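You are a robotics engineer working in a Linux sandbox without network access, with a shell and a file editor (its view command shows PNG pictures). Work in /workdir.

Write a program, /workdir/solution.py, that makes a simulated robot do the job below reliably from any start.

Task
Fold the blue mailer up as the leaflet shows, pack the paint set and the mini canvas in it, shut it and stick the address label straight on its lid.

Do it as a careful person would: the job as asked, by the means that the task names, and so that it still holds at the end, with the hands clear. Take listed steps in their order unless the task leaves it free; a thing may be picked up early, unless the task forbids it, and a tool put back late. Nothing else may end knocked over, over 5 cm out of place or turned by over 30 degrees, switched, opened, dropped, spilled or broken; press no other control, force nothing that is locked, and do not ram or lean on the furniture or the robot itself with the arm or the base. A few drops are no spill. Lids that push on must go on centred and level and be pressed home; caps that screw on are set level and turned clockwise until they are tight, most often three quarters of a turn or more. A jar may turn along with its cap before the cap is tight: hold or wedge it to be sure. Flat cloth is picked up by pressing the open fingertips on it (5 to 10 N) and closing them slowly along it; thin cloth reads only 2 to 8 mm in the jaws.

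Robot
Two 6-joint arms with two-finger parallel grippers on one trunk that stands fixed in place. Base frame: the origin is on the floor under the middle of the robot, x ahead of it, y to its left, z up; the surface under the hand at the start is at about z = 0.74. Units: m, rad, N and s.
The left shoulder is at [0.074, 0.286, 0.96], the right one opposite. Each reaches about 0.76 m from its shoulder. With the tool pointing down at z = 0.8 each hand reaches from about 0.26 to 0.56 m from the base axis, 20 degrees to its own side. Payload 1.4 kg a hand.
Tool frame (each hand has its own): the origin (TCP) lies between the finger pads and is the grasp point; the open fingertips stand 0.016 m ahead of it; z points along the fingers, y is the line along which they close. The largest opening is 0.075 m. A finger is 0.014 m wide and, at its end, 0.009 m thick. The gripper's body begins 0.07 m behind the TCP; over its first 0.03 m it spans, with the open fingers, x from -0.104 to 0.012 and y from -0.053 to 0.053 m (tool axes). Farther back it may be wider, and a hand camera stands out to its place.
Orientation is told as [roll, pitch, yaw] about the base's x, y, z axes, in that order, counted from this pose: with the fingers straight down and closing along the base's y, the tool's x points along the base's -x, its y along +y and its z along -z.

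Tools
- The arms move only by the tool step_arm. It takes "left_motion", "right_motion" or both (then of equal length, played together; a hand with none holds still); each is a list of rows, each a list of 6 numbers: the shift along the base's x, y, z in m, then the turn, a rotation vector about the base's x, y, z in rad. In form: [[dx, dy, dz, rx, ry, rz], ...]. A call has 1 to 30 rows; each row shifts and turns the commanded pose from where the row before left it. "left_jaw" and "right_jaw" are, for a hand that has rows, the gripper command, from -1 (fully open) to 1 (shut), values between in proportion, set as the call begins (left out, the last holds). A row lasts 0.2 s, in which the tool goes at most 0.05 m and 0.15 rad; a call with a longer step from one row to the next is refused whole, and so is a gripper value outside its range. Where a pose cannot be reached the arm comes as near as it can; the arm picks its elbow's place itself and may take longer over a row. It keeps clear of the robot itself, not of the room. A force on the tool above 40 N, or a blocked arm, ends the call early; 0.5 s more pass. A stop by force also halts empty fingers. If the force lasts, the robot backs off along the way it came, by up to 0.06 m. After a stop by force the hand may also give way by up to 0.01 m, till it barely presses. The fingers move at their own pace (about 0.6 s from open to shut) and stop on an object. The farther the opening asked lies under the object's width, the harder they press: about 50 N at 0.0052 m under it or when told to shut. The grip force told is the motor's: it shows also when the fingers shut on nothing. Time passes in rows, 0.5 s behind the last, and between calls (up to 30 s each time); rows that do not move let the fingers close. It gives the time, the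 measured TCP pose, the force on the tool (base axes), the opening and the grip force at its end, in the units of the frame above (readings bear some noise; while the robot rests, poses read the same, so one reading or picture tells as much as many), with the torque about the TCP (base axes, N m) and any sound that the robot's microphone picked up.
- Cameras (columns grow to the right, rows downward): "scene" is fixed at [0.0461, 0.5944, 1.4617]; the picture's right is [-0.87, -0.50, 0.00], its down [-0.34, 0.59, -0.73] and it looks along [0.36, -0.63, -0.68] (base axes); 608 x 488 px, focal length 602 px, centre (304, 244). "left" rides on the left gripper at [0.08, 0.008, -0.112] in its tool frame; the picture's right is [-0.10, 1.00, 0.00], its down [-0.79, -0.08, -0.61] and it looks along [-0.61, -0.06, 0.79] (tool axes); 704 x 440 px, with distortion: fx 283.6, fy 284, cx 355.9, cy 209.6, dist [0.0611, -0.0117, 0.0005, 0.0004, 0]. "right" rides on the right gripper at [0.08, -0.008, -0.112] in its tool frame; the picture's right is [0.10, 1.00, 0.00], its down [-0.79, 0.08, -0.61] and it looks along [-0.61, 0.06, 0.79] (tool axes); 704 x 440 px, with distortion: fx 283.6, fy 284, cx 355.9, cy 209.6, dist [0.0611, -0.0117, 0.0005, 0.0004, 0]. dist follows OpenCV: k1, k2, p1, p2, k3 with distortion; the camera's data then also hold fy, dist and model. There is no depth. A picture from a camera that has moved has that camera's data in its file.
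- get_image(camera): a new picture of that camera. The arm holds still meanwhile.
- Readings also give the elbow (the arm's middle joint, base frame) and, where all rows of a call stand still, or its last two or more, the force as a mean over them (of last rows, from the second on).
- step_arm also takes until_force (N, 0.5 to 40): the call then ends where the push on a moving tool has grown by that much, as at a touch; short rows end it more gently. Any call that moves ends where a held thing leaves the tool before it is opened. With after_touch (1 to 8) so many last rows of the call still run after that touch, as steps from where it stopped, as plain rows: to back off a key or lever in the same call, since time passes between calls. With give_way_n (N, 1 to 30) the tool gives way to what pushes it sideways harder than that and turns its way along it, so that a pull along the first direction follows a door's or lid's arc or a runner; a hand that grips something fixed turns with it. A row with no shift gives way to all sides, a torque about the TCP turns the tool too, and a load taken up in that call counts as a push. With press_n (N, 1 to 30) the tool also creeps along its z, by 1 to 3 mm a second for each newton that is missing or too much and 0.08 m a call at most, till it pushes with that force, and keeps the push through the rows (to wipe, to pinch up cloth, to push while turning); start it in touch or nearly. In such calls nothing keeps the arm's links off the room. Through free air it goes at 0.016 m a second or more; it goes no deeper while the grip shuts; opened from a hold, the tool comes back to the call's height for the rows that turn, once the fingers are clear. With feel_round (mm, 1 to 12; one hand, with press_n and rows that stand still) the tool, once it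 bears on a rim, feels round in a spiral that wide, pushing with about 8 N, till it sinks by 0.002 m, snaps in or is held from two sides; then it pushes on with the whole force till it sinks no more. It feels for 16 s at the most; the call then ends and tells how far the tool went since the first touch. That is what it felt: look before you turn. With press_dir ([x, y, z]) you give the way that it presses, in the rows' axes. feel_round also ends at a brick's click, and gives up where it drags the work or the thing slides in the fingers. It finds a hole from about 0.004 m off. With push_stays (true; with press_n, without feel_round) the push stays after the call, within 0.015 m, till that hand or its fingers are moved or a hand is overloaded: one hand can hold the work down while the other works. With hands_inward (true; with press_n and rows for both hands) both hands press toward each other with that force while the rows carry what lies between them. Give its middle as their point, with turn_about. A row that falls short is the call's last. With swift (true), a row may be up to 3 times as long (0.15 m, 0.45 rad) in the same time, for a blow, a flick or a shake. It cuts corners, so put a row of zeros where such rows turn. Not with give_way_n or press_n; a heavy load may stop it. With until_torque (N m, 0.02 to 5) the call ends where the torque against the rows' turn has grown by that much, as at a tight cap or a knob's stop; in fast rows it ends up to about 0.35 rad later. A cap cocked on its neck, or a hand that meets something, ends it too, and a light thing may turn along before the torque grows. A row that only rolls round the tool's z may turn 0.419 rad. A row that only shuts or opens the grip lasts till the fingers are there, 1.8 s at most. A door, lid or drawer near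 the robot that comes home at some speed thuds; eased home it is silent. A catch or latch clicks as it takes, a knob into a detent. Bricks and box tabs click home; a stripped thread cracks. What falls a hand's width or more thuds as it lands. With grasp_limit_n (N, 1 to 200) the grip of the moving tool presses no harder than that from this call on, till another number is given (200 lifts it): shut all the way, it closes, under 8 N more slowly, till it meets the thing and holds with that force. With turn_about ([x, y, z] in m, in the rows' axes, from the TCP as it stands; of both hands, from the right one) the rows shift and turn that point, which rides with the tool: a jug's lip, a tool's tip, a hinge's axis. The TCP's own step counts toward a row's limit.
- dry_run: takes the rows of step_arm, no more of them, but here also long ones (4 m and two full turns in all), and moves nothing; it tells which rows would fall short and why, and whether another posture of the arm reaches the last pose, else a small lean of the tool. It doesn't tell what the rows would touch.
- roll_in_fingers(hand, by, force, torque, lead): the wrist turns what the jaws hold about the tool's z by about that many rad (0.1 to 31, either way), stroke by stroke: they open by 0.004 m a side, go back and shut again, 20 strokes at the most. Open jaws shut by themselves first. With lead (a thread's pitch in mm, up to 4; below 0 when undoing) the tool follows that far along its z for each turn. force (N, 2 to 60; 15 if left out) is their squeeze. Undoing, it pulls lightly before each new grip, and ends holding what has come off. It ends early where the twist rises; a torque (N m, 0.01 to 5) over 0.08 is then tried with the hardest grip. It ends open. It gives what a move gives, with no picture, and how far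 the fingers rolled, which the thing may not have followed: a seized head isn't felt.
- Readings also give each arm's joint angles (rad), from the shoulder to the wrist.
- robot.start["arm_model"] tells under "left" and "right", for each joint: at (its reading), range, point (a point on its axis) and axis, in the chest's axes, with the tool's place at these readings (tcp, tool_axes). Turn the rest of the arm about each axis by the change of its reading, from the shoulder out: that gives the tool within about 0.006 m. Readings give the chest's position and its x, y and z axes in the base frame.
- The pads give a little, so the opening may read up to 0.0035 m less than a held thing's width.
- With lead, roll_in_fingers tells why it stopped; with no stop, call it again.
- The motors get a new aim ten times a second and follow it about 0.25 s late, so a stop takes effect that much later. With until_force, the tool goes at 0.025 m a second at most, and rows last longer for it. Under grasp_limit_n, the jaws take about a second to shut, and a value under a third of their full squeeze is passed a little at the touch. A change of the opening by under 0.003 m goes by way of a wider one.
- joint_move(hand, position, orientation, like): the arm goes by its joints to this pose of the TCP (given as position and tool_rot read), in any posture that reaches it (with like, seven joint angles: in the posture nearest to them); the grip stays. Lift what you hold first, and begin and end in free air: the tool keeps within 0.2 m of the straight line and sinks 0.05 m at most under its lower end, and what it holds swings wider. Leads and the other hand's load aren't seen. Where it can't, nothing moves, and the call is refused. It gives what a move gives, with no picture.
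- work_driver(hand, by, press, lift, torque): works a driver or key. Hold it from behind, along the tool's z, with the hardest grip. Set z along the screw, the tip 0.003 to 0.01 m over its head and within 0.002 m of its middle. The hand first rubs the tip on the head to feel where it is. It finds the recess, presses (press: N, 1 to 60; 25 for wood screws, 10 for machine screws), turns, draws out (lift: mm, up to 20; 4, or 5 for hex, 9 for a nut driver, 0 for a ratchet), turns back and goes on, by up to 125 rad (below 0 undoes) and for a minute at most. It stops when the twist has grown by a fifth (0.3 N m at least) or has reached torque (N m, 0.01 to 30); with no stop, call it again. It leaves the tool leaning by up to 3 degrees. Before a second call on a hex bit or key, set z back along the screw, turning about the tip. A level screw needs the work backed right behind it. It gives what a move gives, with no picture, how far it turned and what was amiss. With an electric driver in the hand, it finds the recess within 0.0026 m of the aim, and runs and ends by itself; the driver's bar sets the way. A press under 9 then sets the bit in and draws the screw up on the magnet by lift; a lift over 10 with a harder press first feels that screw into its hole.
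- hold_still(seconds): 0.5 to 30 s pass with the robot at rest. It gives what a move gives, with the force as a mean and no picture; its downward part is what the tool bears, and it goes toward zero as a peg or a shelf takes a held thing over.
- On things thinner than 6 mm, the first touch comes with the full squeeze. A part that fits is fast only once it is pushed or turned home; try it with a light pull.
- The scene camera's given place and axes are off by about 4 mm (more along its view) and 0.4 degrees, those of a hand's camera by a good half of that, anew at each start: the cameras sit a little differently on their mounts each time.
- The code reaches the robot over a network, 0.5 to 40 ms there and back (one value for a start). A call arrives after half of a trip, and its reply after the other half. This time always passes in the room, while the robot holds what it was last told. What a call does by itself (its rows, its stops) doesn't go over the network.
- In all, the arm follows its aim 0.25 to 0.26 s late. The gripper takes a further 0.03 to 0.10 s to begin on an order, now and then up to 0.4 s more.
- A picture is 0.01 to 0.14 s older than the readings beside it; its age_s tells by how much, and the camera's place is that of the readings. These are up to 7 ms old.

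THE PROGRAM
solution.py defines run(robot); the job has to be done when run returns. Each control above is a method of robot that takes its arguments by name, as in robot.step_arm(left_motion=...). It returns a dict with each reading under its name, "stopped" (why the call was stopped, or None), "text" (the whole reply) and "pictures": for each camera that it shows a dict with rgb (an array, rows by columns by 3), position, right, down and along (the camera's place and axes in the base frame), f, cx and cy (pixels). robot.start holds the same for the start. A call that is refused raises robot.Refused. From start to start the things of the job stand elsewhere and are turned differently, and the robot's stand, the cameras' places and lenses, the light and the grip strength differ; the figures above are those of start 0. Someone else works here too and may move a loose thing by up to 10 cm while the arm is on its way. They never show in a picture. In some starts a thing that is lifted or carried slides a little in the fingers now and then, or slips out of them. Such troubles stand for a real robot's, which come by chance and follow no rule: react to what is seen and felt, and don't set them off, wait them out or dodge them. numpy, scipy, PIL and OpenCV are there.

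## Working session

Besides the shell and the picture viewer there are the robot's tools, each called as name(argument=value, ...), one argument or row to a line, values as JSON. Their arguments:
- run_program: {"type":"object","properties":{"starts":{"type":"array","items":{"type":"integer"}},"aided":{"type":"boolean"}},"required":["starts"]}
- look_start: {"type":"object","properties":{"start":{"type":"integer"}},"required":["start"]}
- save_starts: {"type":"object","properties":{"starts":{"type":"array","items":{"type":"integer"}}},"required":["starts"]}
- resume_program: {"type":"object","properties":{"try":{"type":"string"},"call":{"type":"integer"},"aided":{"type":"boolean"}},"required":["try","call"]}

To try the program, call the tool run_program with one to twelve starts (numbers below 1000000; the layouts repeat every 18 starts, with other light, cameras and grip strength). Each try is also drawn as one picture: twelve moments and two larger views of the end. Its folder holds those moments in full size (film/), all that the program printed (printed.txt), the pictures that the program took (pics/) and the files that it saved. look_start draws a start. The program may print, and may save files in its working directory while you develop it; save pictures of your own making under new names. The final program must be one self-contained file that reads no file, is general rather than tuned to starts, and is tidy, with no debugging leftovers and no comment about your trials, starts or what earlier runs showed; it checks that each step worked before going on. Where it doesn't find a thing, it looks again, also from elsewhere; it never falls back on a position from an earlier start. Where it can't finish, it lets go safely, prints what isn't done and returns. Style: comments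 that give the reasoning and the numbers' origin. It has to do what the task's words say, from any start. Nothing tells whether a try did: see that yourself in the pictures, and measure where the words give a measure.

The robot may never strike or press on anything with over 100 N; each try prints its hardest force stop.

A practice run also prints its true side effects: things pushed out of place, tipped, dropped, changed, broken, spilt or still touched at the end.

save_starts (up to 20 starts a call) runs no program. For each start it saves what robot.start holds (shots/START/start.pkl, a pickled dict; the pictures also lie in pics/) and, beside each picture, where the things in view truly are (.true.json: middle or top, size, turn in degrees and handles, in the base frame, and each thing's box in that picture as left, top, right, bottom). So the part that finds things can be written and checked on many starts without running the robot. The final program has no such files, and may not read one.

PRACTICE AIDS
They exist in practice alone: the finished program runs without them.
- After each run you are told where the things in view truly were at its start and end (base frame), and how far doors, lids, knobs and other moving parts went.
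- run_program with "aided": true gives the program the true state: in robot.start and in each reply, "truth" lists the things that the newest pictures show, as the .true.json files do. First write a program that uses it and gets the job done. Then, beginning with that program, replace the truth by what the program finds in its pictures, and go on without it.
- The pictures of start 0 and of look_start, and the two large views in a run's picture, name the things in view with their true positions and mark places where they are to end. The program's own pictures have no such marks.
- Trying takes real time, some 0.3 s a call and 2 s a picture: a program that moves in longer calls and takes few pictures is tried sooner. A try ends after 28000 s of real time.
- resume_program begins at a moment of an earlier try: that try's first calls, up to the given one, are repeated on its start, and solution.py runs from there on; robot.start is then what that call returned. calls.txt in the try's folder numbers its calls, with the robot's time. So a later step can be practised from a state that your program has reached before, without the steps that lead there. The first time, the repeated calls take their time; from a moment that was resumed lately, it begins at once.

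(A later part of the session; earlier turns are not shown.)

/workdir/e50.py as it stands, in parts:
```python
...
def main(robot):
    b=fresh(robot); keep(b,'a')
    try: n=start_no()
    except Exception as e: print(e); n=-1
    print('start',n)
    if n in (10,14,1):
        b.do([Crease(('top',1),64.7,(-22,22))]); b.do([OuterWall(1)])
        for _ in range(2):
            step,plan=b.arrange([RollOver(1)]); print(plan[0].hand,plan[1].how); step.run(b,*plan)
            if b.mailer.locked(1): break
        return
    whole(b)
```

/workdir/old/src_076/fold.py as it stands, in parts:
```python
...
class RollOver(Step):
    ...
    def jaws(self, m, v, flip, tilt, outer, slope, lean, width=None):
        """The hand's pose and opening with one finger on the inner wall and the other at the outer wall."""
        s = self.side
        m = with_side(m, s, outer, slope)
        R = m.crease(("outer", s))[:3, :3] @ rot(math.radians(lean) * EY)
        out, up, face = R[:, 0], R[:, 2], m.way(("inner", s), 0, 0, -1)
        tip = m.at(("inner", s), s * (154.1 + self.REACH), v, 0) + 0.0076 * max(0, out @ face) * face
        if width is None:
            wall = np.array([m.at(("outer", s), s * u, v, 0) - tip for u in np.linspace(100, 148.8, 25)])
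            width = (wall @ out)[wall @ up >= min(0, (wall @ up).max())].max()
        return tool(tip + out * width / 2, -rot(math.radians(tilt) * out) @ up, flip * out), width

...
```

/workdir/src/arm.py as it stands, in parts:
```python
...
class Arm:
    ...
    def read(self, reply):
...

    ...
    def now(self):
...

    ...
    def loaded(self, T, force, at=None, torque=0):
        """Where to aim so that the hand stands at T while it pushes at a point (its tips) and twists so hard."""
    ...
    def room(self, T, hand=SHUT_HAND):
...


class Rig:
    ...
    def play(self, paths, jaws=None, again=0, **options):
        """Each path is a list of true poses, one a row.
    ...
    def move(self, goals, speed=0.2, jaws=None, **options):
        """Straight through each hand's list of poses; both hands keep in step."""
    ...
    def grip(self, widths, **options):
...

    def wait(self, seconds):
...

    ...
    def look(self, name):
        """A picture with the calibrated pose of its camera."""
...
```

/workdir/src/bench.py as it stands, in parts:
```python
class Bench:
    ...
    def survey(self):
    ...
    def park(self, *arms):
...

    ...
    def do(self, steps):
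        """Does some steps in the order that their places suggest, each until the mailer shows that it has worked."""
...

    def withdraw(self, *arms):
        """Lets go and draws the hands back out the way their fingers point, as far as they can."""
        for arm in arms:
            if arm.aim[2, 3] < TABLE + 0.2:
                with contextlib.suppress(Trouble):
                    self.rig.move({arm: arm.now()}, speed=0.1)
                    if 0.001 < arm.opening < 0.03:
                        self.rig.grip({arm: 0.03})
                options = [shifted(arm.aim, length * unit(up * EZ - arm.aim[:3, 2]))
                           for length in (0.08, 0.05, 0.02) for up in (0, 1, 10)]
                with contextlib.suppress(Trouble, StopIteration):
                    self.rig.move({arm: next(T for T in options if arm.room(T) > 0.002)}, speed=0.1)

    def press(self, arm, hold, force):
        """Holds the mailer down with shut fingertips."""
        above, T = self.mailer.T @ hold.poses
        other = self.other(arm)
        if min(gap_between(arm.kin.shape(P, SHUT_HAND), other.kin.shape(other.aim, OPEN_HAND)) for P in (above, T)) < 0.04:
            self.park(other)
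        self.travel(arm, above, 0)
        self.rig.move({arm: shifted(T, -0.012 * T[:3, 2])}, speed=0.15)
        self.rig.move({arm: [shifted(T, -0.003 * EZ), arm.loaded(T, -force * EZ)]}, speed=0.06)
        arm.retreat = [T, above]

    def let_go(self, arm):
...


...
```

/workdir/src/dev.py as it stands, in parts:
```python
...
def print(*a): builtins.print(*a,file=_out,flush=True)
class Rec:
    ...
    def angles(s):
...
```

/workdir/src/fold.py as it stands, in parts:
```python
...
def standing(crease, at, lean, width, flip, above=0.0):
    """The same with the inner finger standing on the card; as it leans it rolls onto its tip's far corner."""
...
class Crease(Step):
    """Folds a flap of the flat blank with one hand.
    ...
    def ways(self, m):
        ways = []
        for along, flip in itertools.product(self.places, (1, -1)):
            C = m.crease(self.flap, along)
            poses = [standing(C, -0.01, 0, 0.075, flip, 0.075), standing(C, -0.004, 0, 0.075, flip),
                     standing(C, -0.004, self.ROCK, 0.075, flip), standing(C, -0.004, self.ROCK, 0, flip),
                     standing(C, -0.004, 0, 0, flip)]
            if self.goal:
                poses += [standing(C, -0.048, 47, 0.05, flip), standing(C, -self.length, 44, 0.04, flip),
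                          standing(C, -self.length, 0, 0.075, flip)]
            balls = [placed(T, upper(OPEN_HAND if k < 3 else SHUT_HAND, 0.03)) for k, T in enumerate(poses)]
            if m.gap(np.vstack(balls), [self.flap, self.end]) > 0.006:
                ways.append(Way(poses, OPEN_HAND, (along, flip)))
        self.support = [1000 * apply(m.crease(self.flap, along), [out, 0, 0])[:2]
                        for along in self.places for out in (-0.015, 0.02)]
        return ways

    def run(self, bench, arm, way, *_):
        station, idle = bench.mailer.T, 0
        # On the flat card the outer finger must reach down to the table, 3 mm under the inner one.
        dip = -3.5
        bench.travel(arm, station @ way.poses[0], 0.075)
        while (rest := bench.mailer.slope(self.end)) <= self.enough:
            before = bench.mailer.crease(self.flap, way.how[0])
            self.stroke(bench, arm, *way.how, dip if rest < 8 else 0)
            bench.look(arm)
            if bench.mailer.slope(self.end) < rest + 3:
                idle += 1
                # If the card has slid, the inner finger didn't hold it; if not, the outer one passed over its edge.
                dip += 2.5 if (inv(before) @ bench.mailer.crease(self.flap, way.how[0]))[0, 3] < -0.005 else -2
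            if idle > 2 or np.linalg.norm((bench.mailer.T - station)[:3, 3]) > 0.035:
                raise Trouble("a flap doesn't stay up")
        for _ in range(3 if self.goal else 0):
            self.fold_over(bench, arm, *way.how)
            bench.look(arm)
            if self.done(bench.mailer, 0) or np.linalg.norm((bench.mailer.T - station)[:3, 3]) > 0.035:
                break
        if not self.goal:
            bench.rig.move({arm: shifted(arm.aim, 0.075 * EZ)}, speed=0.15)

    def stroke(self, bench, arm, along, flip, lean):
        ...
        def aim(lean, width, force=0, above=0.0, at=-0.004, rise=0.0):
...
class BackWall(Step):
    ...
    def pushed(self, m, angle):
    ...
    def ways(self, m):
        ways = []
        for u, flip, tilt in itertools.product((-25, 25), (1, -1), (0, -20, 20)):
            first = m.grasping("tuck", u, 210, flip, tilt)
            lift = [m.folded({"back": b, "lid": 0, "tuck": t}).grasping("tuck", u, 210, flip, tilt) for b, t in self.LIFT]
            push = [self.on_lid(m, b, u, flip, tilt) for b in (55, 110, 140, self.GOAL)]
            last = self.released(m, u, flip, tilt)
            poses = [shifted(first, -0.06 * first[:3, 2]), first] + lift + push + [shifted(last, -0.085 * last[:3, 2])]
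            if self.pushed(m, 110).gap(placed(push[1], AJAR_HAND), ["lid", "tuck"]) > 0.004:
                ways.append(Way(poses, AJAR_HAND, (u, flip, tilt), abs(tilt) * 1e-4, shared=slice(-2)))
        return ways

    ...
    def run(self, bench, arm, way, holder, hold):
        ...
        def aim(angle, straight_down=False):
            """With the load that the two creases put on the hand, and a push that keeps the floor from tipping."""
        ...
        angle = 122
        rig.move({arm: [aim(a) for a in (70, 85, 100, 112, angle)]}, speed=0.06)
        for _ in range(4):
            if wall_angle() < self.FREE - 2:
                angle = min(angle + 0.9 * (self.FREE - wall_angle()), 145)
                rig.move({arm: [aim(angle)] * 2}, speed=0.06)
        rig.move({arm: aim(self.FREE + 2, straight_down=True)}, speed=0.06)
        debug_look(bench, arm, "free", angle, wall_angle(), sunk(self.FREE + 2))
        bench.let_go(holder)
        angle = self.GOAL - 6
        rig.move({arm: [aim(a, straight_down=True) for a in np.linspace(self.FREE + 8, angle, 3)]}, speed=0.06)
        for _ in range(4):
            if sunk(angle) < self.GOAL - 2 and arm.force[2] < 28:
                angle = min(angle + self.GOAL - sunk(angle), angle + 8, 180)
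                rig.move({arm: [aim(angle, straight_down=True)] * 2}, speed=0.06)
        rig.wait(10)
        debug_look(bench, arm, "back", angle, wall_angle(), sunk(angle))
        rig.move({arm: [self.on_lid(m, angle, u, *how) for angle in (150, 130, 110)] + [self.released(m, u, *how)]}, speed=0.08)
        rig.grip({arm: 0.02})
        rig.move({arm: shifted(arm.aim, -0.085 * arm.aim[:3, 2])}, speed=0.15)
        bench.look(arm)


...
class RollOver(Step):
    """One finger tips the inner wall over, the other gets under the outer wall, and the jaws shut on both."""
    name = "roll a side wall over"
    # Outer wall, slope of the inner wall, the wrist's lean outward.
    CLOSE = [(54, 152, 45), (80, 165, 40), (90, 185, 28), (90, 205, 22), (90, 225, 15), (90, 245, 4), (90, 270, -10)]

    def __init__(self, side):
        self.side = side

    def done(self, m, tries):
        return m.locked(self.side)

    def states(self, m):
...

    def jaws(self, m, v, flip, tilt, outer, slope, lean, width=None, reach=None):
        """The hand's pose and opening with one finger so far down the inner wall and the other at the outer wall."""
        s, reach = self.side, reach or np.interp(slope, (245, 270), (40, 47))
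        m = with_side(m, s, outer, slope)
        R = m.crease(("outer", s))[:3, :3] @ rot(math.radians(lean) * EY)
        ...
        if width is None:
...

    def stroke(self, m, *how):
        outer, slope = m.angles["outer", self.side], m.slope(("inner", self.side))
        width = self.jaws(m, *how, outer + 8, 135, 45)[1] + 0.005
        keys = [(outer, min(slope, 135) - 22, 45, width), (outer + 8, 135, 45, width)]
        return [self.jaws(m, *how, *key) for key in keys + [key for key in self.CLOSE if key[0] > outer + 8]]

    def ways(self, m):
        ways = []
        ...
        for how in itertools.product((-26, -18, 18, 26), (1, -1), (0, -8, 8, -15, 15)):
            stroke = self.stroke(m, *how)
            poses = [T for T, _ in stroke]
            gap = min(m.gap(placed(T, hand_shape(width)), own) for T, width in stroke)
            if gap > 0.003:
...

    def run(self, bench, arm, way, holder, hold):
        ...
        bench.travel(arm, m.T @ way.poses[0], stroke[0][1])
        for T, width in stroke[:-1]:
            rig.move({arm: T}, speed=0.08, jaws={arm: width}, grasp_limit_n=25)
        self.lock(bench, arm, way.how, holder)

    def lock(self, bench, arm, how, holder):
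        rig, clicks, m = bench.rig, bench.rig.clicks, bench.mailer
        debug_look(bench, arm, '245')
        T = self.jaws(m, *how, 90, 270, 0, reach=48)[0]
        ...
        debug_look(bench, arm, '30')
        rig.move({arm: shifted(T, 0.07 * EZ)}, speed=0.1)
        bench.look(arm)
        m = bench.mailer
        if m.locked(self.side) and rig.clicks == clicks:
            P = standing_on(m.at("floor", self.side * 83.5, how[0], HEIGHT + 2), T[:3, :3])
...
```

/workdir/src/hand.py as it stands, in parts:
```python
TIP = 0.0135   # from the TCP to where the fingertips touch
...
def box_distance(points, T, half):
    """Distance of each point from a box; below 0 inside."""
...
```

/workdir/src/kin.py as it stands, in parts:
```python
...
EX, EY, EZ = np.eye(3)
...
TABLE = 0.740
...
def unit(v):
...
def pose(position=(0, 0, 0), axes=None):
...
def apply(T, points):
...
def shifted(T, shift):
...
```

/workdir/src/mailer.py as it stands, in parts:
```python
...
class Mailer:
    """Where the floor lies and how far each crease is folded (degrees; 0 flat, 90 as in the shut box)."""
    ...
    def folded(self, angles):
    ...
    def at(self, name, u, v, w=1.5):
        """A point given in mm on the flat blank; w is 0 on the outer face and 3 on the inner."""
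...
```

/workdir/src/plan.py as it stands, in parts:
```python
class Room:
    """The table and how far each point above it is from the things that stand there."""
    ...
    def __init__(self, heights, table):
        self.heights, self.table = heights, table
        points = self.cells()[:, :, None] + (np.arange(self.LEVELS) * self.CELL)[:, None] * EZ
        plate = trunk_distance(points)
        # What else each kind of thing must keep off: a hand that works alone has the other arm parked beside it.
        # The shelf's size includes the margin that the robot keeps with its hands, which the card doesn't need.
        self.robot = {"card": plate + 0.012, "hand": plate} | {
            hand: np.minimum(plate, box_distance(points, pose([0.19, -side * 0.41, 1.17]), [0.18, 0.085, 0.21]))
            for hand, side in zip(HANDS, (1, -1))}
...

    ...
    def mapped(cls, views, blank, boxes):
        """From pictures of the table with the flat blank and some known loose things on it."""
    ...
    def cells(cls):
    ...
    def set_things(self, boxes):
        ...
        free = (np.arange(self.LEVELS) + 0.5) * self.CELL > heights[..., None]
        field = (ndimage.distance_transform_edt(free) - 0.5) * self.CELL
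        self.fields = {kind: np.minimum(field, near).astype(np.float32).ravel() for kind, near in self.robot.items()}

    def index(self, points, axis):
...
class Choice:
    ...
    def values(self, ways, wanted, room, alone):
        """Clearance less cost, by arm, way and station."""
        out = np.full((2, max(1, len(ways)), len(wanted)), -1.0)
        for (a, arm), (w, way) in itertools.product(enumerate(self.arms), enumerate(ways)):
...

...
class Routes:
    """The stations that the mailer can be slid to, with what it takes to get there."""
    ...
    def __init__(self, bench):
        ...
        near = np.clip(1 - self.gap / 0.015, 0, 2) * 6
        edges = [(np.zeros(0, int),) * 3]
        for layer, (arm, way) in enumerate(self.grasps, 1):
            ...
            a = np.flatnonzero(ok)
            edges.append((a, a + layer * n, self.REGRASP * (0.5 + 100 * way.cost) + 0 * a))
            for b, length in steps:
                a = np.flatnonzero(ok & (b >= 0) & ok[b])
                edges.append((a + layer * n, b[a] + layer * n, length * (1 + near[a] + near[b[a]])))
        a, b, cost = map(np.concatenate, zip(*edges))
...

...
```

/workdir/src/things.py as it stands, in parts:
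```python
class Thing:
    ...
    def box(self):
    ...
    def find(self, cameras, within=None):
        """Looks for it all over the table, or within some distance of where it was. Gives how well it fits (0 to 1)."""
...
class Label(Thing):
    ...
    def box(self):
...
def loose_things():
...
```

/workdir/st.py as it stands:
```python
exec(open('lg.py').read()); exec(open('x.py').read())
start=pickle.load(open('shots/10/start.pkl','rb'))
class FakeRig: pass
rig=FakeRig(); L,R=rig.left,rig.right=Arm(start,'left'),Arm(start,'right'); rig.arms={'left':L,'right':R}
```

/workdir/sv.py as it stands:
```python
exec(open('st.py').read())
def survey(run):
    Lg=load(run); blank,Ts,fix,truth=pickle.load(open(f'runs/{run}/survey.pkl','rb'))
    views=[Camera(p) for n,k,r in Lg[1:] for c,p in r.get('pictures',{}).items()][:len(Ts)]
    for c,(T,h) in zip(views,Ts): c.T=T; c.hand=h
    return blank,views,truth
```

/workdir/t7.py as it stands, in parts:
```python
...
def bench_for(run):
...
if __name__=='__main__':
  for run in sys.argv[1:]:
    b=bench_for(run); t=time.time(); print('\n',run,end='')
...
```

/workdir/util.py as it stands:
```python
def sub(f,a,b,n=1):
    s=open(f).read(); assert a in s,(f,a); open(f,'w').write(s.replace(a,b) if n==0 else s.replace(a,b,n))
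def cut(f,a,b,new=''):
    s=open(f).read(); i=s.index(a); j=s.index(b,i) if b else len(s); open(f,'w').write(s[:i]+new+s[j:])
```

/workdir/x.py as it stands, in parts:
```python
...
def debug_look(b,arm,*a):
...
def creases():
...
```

View /workdir/runs/078_start11/film.png

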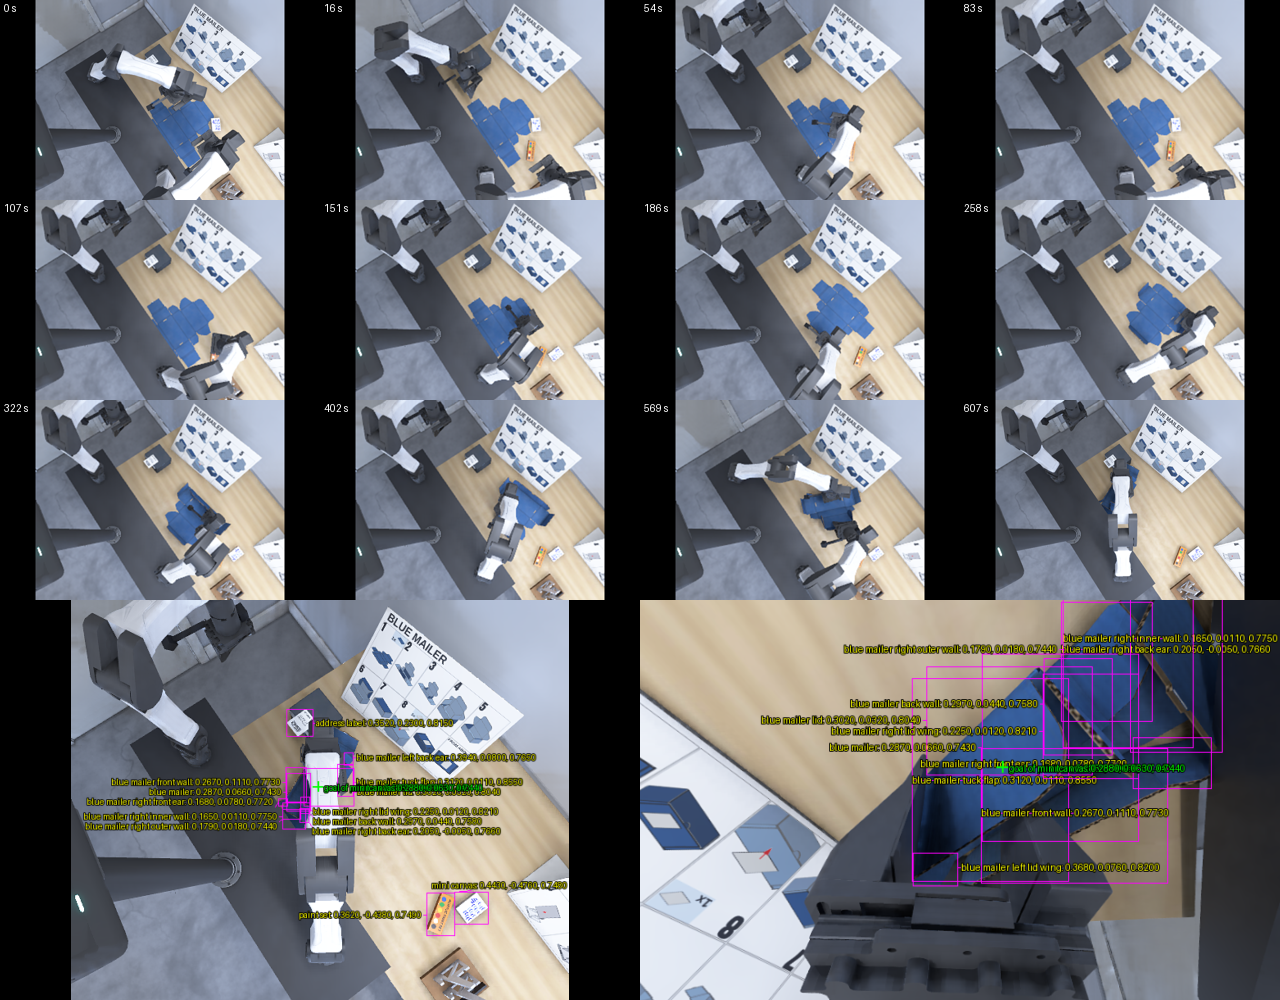

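```bash
cd /workdir; cat > /tmp/p.py <<'EOF'
from util import *
f='src/fold.py'
sub(f,"poses += [standing(C, -0.048, 47, 0.05, flip), standing(C, -self.length, 44, 0.04, flip),\n                          standing(C, -self.length, 0, 0.075, flip)]","poses += [standing(C, -0.048, 47, 0.05, flip), standing(C, -self.length, 0, 0.075, flip)]")
sub(f,'''        bench.let_go(holder)
        angle = self.GOAL - 6''','''        bench.let_go(holder)
        bench.mailer = self.pushed(m, self.FREE + 4)
        bench.park(holder)
        angle = self.GOAL - 6''')
sub(f,"rig.move({arm: shifted(arm.aim, -0.085 * arm.aim[:3, 2])}, speed=0.15)\n        bench.look(arm)","rig.move({arm: shifted(arm.aim, -0.09 * arm.aim[:3, 2])}, speed=0.15)\n        bench.mailer = m.folded({\"back\": 90, \"lid\": -55, \"tuck\": 30})\n        bench.look(arm)")
sub(f,"[shifted(last, -0.085 * last[:3, 2])]","[shifted(last, -0.09 * last[:3, 2])]")
sub(f,"""    # Outer wall, slope of the inner wall, the wrist's lean outward.
    CLOSE = [(54, 152, 45), (80, 165, 40), (90, 185, 28), (90, 205, 22), (90, 225, 15), (90, 245, 4), (90, 270, -10)]""","""    # Outer wall, slope of the inner wall, the wrist's lean outward, and how far down the inner wall its finger is.
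    CLOSE = [(54, 152, 45, 40), (80, 165, 40, 40), (90, 185, 28, 36), (90, 202, 22, 24), (90, 217, 16, 15)]
    WIPE = [(90, 235, 10, 14), (90, 249, 4, 17)]
    HOME = [(90, 256, 0, 30), (90, 261, -3, 46)]""")
sub(f,"""    def jaws(self, m, v, flip, tilt, outer, slope, lean, width=None, reach=None):""","""    def jaws(self, m, v, flip, tilt, outer, slope, lean, reach, width=None):""")
sub(f,"""        s, reach = self.side, reach or np.interp(slope, (245, 270), (40, 47))
""","""        s = self.side
""")
sub(f,"""        width = self.jaws(m, *how, outer + 8, 135, 45)[1] + 0.005
        keys = [(outer, min(slope, 135) - 22, 45, width), (outer + 8, 135, 45, width)]
        return [self.jaws(m, *how, *key) for key in keys + [key for key in self.CLOSE if key[0] > outer + 8]]""","""        width = self.jaws(m, *how, outer + 8, 135, 45, 40)[1] + 0.005
        keys = [(outer, min(slope, 135) - 22, 45, 40, width), (outer + 8, 135, 45, 40, width)]
        return [self.jaws(m, *how, *key) for key in keys + [key for key in self.CLOSE if key[0] > outer + 8]]""")
sub(f,"""            stroke = self.stroke(m, *how)
            poses = [T for T, _ in stroke]
            gap""","""            stroke = self.stroke(m, *how) + [self.jaws(m, *how, *key) for key in self.WIPE[1:] + self.HOME[1:]]
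            poses = [T for T, _ in stroke]
            gap""")
sub(f,"for T, width in stroke[:-1]:\n            rig.move({arm: T}, speed=0.08, jaws={arm: width}, grasp_limit_n=25)","for T, width in stroke:\n            rig.move({arm: T}, speed=0.08, jaws={arm: width}, grasp_limit_n=50)")
cut(f,"        debug_look(bench, arm, '245')","        rig.move({arm: shifted(T, 0.07 * EZ)}",'''        debug_look(bench, arm, 'over')
        for key in self.WIPE + self.HOME:
            T, width = self.jaws(m, *how, *key)
            T = arm.loaded(T, -8 * EZ, m.at("floor", self.side * 75, how[0], 45))
            rig.move({arm: T}, speed=0.03, jaws={arm: width})
            if key == self.WIPE[-1]:
                rig.wait(8)
            debug_look(bench, arm, 'wipe', key[1], round(width * 1000, 1))
        rig.play({arm: [arm.aim] * 6}, {arm: 0.009 * (m.angles["front"] < 20)})
        debug_look(bench, arm, 'clamp')
        if rig.clicks == clicks:
            T = self.jaws(m, *how, 90, 270, -14, 50)[0]
            rig.move({arm: T}, speed=0.03)
            debug_look(bench, arm, 'lean')
        T = self.jaws(m, *how, 90, 270, 0, 46)[0]
        rig.move({arm: T}, speed=0.03, jaws={arm: 0.016})
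        debug_look(bench, arm, '16')
        rig.grip({arm: 0.03})
''')
cut(f,"        m = bench.mailer\n        if m.locked","        bench.let_go(holder)\n        bench.look(arm)\n") if False else None
s=open(f).read(); i=s.index("        bench.look(arm)\n        m = bench.mailer\n        if m.locked"); open(f,'w').write(s[:i]+"        bench.let_go(holder)\n        bench.look(arm)\n")
f='src/bench.py'
cut(f,"    def withdraw(","    def press(",'''    def withdraw(self, *arms):
        """Lets go and draws the hands back out the way their fingers point, as far as they can."""
        for arm in arms:
            with contextlib.suppress(Trouble):
                if arm.aim[2, 3] < TABLE + 0.2:
                    self.rig.move({arm: arm.now()}, speed=0.1)
        for arm in sorted(arms, key=lambda arm: arm.opening > 0.001):
            if arm.aim[2, 3] < TABLE + 0.2:
                with contextlib.suppress(Trouble):
                    if 0.001 < arm.opening < 0.03:
                        self.rig.grip({arm: 0.03})
                        self.rig.move({arm: arm.now()}, speed=0.1)
                options = [shifted(arm.aim, length * unit(up * EZ - arm.aim[:3, 2]))
                           for length in (0.11, 0.08, 0.05, 0.02) for up in (0, 0.4, 1, 10)]
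                with contextlib.suppress(Trouble, StopIteration):
                    self.rig.move({arm: next(T for T in options if arm.room(T) > 0.002)}, speed=0.1)

''')
EOF
python3 /tmp/p.py; sed -i 's/if n in (10,14,1):/if n in (10,):/' e50.py; ./b e50; /usr/bin/time -f %MKB python3 t7.py 073_start2 074_start8 2>&1 | tail -5 | cut -c1-420; cat src/survey.py | sed -n 1,106p
```

```text
bash: line 219: /usr/bin/time: No such file or directory


def parked(arm):
    """Out of the cameras' way, above everything that stands on the table."""
    return pose([0.25, arm.side * 0.42, 0.98], DOWN)


def attitude(arm, yaw=0, outward=0, back=0):
    """Tool axes: turned inward by yaw, the wrist then leaning to its own side and to the robot (degrees)."""
    lean = np.radians([-arm.side * outward, -back, 0])
    return rot(lean) @ rot(np.radians(-arm.side * yaw) * EZ) @ DOWN


# The attitudes span those in which the hands later work; every other one is taken from higher up.
SURVEY_ATTITUDES = [(0, 0, 0), (0, 25, -15), (0, 45, 0), (-45, 35, 0), (-70, 15, 10), (-45, 0, 0), (0, -20, 10),
                    (0, 0, 35), (45, 30, 25), (85, 0, 30), (90, 35, 0), (90, 0, 0), (45, 15, -20), (40, 0, 0)]


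def survey_pose(arm, lens, blank, axes, clearance):
    """The pose in this attitude from which the hand's camera sees most of the blank's rim."""
    height = TABLE + clearance - (OPEN_HAND[:, :3] @ axes.T)[:, 2].min()
    rim = apply(blank, RIM[::4])
    # The leaflet stands just behind the blank.
    farthest = max(0.50, rim[:, 0].max())
    options = []
    for x, y in itertools.product(np.arange(0.22, 0.47, 0.03), np.arange(-0.08, 0.27, 0.03)):
        T = pose([x, arm.side * y, height], axes)
        shape = placed(T, OPEN_HAND)
        if shape[:, 0].max() < farthest and trunk_gap(shape) > 0.04:
            pixels = lens.project(rim, T @ arm.mount)
            # The gripper hides the picture's lower half; a view from nearer the middle is sharper.
            seen = lens.inside(pixels, 15) & (pixels[:, 1] < 250)
            options.append((-seen.mean() + 0.5 * np.linalg.norm(T[:2, 3] - rim[:, :2].mean(0)), x, y, T))
    for *_, T in sorted(options)[:25]:
        if arm.kin.margin(arm.kin.posture(T)) > 0.08:
            return T
    return None


def fit_calibration(rig, sightings, blank):
    """Both arms' calibrations and the blank's pose, from camera poses that were seen against the blank."""
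    arms = list(rig.arms.values())
    size = len(Arm.SPREAD)
    weights = {id(c): c.arm.weight(c.q) for c, _, _ in sightings if c.arm}
    whiten = [np.linalg.inv(np.linalg.cholesky(covariance)) for _, _, covariance in sightings]

    def unpack(z):
        fixes = {arm: Arm.USUAL + Arm.SPREAD * z[3 + k * size:3 + (k + 1) * size] for k, arm in enumerate(arms)}
        return on_table(*(np.r_[blank[:2, 3], yaw_of(blank)] + 0.05 * z[:3])), fixes

    def errors(z):
        place, fixes = unpack(z)
        out = [z]
        for (camera, seen, _), W in zip(sightings, whiten):
            arm, T = camera.arm, camera.given
            if arm:
                T = arm.correction(camera.q, fixes[arm], weights[id(camera)]) @ camera.reading @ arm.lens(fixes[arm])
            d = inv(place @ seen) @ T
            out.append(W @ np.r_[d[:3, 3], cv2.Rodrigues(d[:3, :3])[0].ravel()])
        return np.concatenate(out)

    z, left_over, _ = least_squares(errors, np.zeros(3 + 2 * size), 1e-3, 4.0, 3)
    place, fixes = unpack(z)
    for arm in arms:
        command = arm.solve(arm.aim)[0]
        arm.fix = fixes[arm]
        arm.aim = arm.correction(arm.q) @ command
    return place, left_over[len(z):].reshape(-1, 6)


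def calibrate(bench):
    """Finds the flat blank and uses it as the target on which both arms are calibrated. Gives it and all the views."""
    rig, arms = bench.rig, bench.arms
    start = [Camera(p) for p in rig.robot.start["pictures"].values()]
    bench.park()
    views = [rig.look(name) for name in ("scene",) + HANDS]
    blank, quality = find_blank(start + views)
    if quality < 0.5:
        raise Trouble("the flat mailer isn't to be seen")
    for arm in arms:
        lens = Camera(rig.robot.start["pictures"][arm.hand])
        # The first two views are of the things on the arm's own side.
        poses = [pose([0.36, arm.side * 0.33, 0.96], attitude(arm, -40)), pose([0.36, arm.side * 0.2, 0.96], attitude(arm, 40))]
        # 0.1 m clears the label feeder, the tallest thing near the blank.
        poses += [survey_pose(arm, lens, blank, attitude(arm, *angles), 0.15 - 0.05 * (k % 4 > 0))
                  for k, angles in enumerate(SURVEY_ATTITUDES)]
        for T in poses:
            if T is not None:
                with contextlib.suppress(Trouble):
                    bench.travel(arm, T)
                    views.append(rig.look(arm.hand))
        bench.park(arm)
    sightings = []
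    for camera in views:
        found = locate_camera(camera, blank, 0.12 if camera.arm else 0.02)
        if found:
            # How far the scene camera's given pose may be off.
            given = np.diag([0.004, 0.004, 0.008, 0.007, 0.007, 0.007]) ** 2 * (camera.arm is None)
            sightings.append((camera, found[0], found[1] + given))
    blank, errors = fit_calibration(rig, sightings, blank)
    for camera in views[1:]:
        camera.T = camera.arm.correction(camera.q) @ camera.reading @ camera.arm.lens()
    for camera, seen, _ in sightings:
        camera.T = blank @ seen
    debug('calibration', len(sightings), len(views), np.sqrt((errors ** 2).mean(0)))
    return blank, views
```

```bash
cd /workdir; cat > t9.py <<'EOF'
exec(open('sv.py').read()); import resource
m=Mailer(np.eye(4)); r=RollOver(1)
for key in r.CLOSE+r.WIPE+r.HOME:
    T,w=r.jaws(m,18,1,0,*key); a=apply(T,[0,w/2,TIP]); b=apply(T,[0,-w/2,TIP]); print(key,round(w*1000,1),(a*1000)[[0,2]].round(1),(b*1000)[[0,2]].round(1))
EOF
python3 t9.py; cat >> t7.py <<'EOF'
import resource; print('MB',resource.getrusage(0).ru_maxrss//1024)
EOF
python3 t7.py 073_start2 074_start8 2>&1 | tail -5 | cut -c1-420
```

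```text
(54, 152, 45, 40) 47.0 [120.1  42.7] [86.9 75.9]
(80, 165, 40, 40) 52.1 [96.6 43.6] [56.7 77. ]
(90, 185, 28, 36) 47.8 [89.6 40.9] [47.4 63.4]
(90, 202, 22, 24) 31.9 [89.5 44.7] [59.9 56.6]
(90, 217, 16, 15) 20.7 [89.4 49.9] [69.4 55.6]
(90, 235, 10, 14) 17.4 [89.7 48.8] [72.7 51.8]
(90, 249, 4, 17) 15.7 [89.9 45.2] [74.2 46.3]
(90, 256, 0, 30) 17.0 [89.9 32.5] [72.9 32.5]
(90, 261, -3, 46) 19.3 [92.3 16.7] [72.9 15.7]

 073_start2 <top flap> <top flap> slide r ('inner', -1) 21 <front flap> <tuck flap> <wing flap> <wing flap> slide r ('wing', -1) 3 <back wall> slide r ('inner', -1) 10 <front ear in> <back ear in> <front ear in> <back ear in> <side wall> slide r ('inner', -1) 3 <side wall over> <side wall> <side wall over> <tuck flap> < pack the paint set right (1, 0) > < pack the canvas right (1, -12) > slide r ('outer', -1) 3 <lid>

 074_start8 <top flap> <top flap> slide l ('inner', 1) 20 <front flap> <wing flap> <wing flap> <tuck flap> slide r ('wing', 1) 11 <back wall> <front ear in> slide l front 16 <front ear in> <back ear in> <back ear in> slide r ('inner', -1) 3 <side wall> slide r ('inner', -1) 2 <side wall over> <side wall> <side wall over> <tuck flap> < pack the paint set right (1, -12) > < pack the canvas right (1, -12) > slide r ('ou
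MB 654
```

```bash
cd /workdir; cat > /tmp/p.py <<'EOF'
from util import *
f='src/plan.py'
cut(f,"        points = self.cells()[:, :, None]","        # What else each kind",'''        layers = [self.cells() + level * self.CELL * EZ for level in range(self.LEVELS)]

        def field(distance):
            return np.dstack([np.float32(distance(points)) for points in layers])

        plate = field(trunk_distance)
''')
sub(f,"hand: np.minimum(plate, box_distance(points, pose([0.19, -side * 0.41, 1.17]), [0.18, 0.085, 0.21]))","hand: np.minimum(plate, field(lambda p: box_distance(p, pose([0.19, -side * 0.41, 1.17]), [0.18, 0.085, 0.21])))")
sub(f,"field = (ndimage.distance_transform_edt(free) - 0.5) * self.CELL\n        self.fields = {kind: np.minimum(field, near).astype(np.float32).ravel()","field = np.float32((ndimage.distance_transform_edt(free) - 0.5) * self.CELL)\n        self.fields = {kind: np.minimum(field, near).ravel()")
sub(f,"len(wanted)), -1.0)","len(wanted)), -1, np.float32)")
sub(f,"edges.append((a + layer * n, b[a] + layer * n, length * (1 + near[a] + near[b[a]])))","edges.append((np.int32(a + layer * n), np.int32(b[a] + layer * n), length * (1 + near[a] + near[b[a]])))")
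sub(f,"edges = [(np.zeros(0, int),) * 3]","edges = [(np.zeros(0, np.int32),) * 3]")
sub(f,"edges.append((a, a + layer * n, self.REGRASP","edges.append((np.int32(a), np.int32(a + layer * n), self.REGRASP")
sub('src/fold.py',"HOME = [(90, 256, 0, 30), (90, 261, -3, 46)]","HOME = [(90, 258, 0, 30), (90, 262, 0, 46)]")
EOF
python3 /tmp/p.py; ./b e50; cat > t9.py <<'EOF'
import resource,tracemalloc
exec(open('t7.py').read().split('import resource')[0].split("for run in")[0])
mb=lambda s: print(s,resource.getrusage(0).ru_maxrss//1024)
mb('import'); b=bench_for('073_start2'); mb('room'); r=Routes(b); mb('routes')
b.do(creases() if 'creases' in globals() else [Crease(('top',s),64.7,(-22,22)) for s in (1,-1)]+[Crease('front',59.2,(-30,30),162)]); mb('creases'); r=Routes(b); mb('routes')
blank,views,truth=survey('073_start2'); mb('survey'); things=loose_things()
for t in things: t.find(views)
mb('things'); Room.mapped(views,blank,[t.box() for t in things]); mb('map')
EOF
tail -12 t7.py | cut -c1-200; python3 t9.py 2>&1 | tail -12
```

```text
    b=bench_for(run); t=time.time(); print('\n',run,end='')
    try:
        while b.make_room(0.03): pass
        b.do(creases()); b.do([BackWall()])
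        b.do([Ear(w,s) for w in ('front','back') for s in (1,-1)])
        for side in (1,-1):
            for s in (OuterWall(side),RollOver(side)): b.do([s])
        for s in (BendTuck(),Pack(b,b.goods[0],0),Pack(b,b.goods[1],0.018),Shut()): b.do([s])
        b.do([StickLabel(b,0),StickLabel(b,180)]); b.do([SmoothLabel()])
    except Trouble as e: print(' !!',e)
    print(' time',round(time.time()-t),flush=True)
import resource; print('MB',resource.getrusage(0).ru_maxrss//1024)
Traceback (most recent call last):
  File "/workdir/t9.py", line 2, in <module>
    exec(open('t7.py').read().split('import resource')[0].split("for run in")[0])
    ~~~~^^^^^^^^^^^^^^^^^^^^^^^^^^^^^^^^^^^^^^^^^^^^^^^^^^^^^^^^^^^^^^^^^^^^^^^^^
  File "<string>", line 32
IndentationError: expected an indented block after 'if' statement on line 31
```

```bash
cd /workdir; sed -i "s/.split('import resource')\[0\].split(\"for run in\")\[0\]/.split('def debug')[0]+'def debug(*a): pass'/" t9.py; python3 t9.py 2>&1 | tail -12 | cut -c1-200
```

```text
room 408
routes 408
 <top flap> <top flap> slide r ('inner', -1) 21 <front flap> <tuck flap> <wing flap> <wing flap>creases 408
routes 408
survey 408
things 408
Traceback (most recent call last):
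  File "/workdir/t9.py", line 8, in <module>
    mb('things'); Room.mapped(views,blank,[t.box() for t in things]); mb('map')
                                           ~~~~~^^
  File "<string>", line 793, in box
ValueError: matmul: Input operand 0 does not have enough dimensions (has 0, gufunc core with signature (n?,k),(k,m?)->(n?,m?) requires 1)
```

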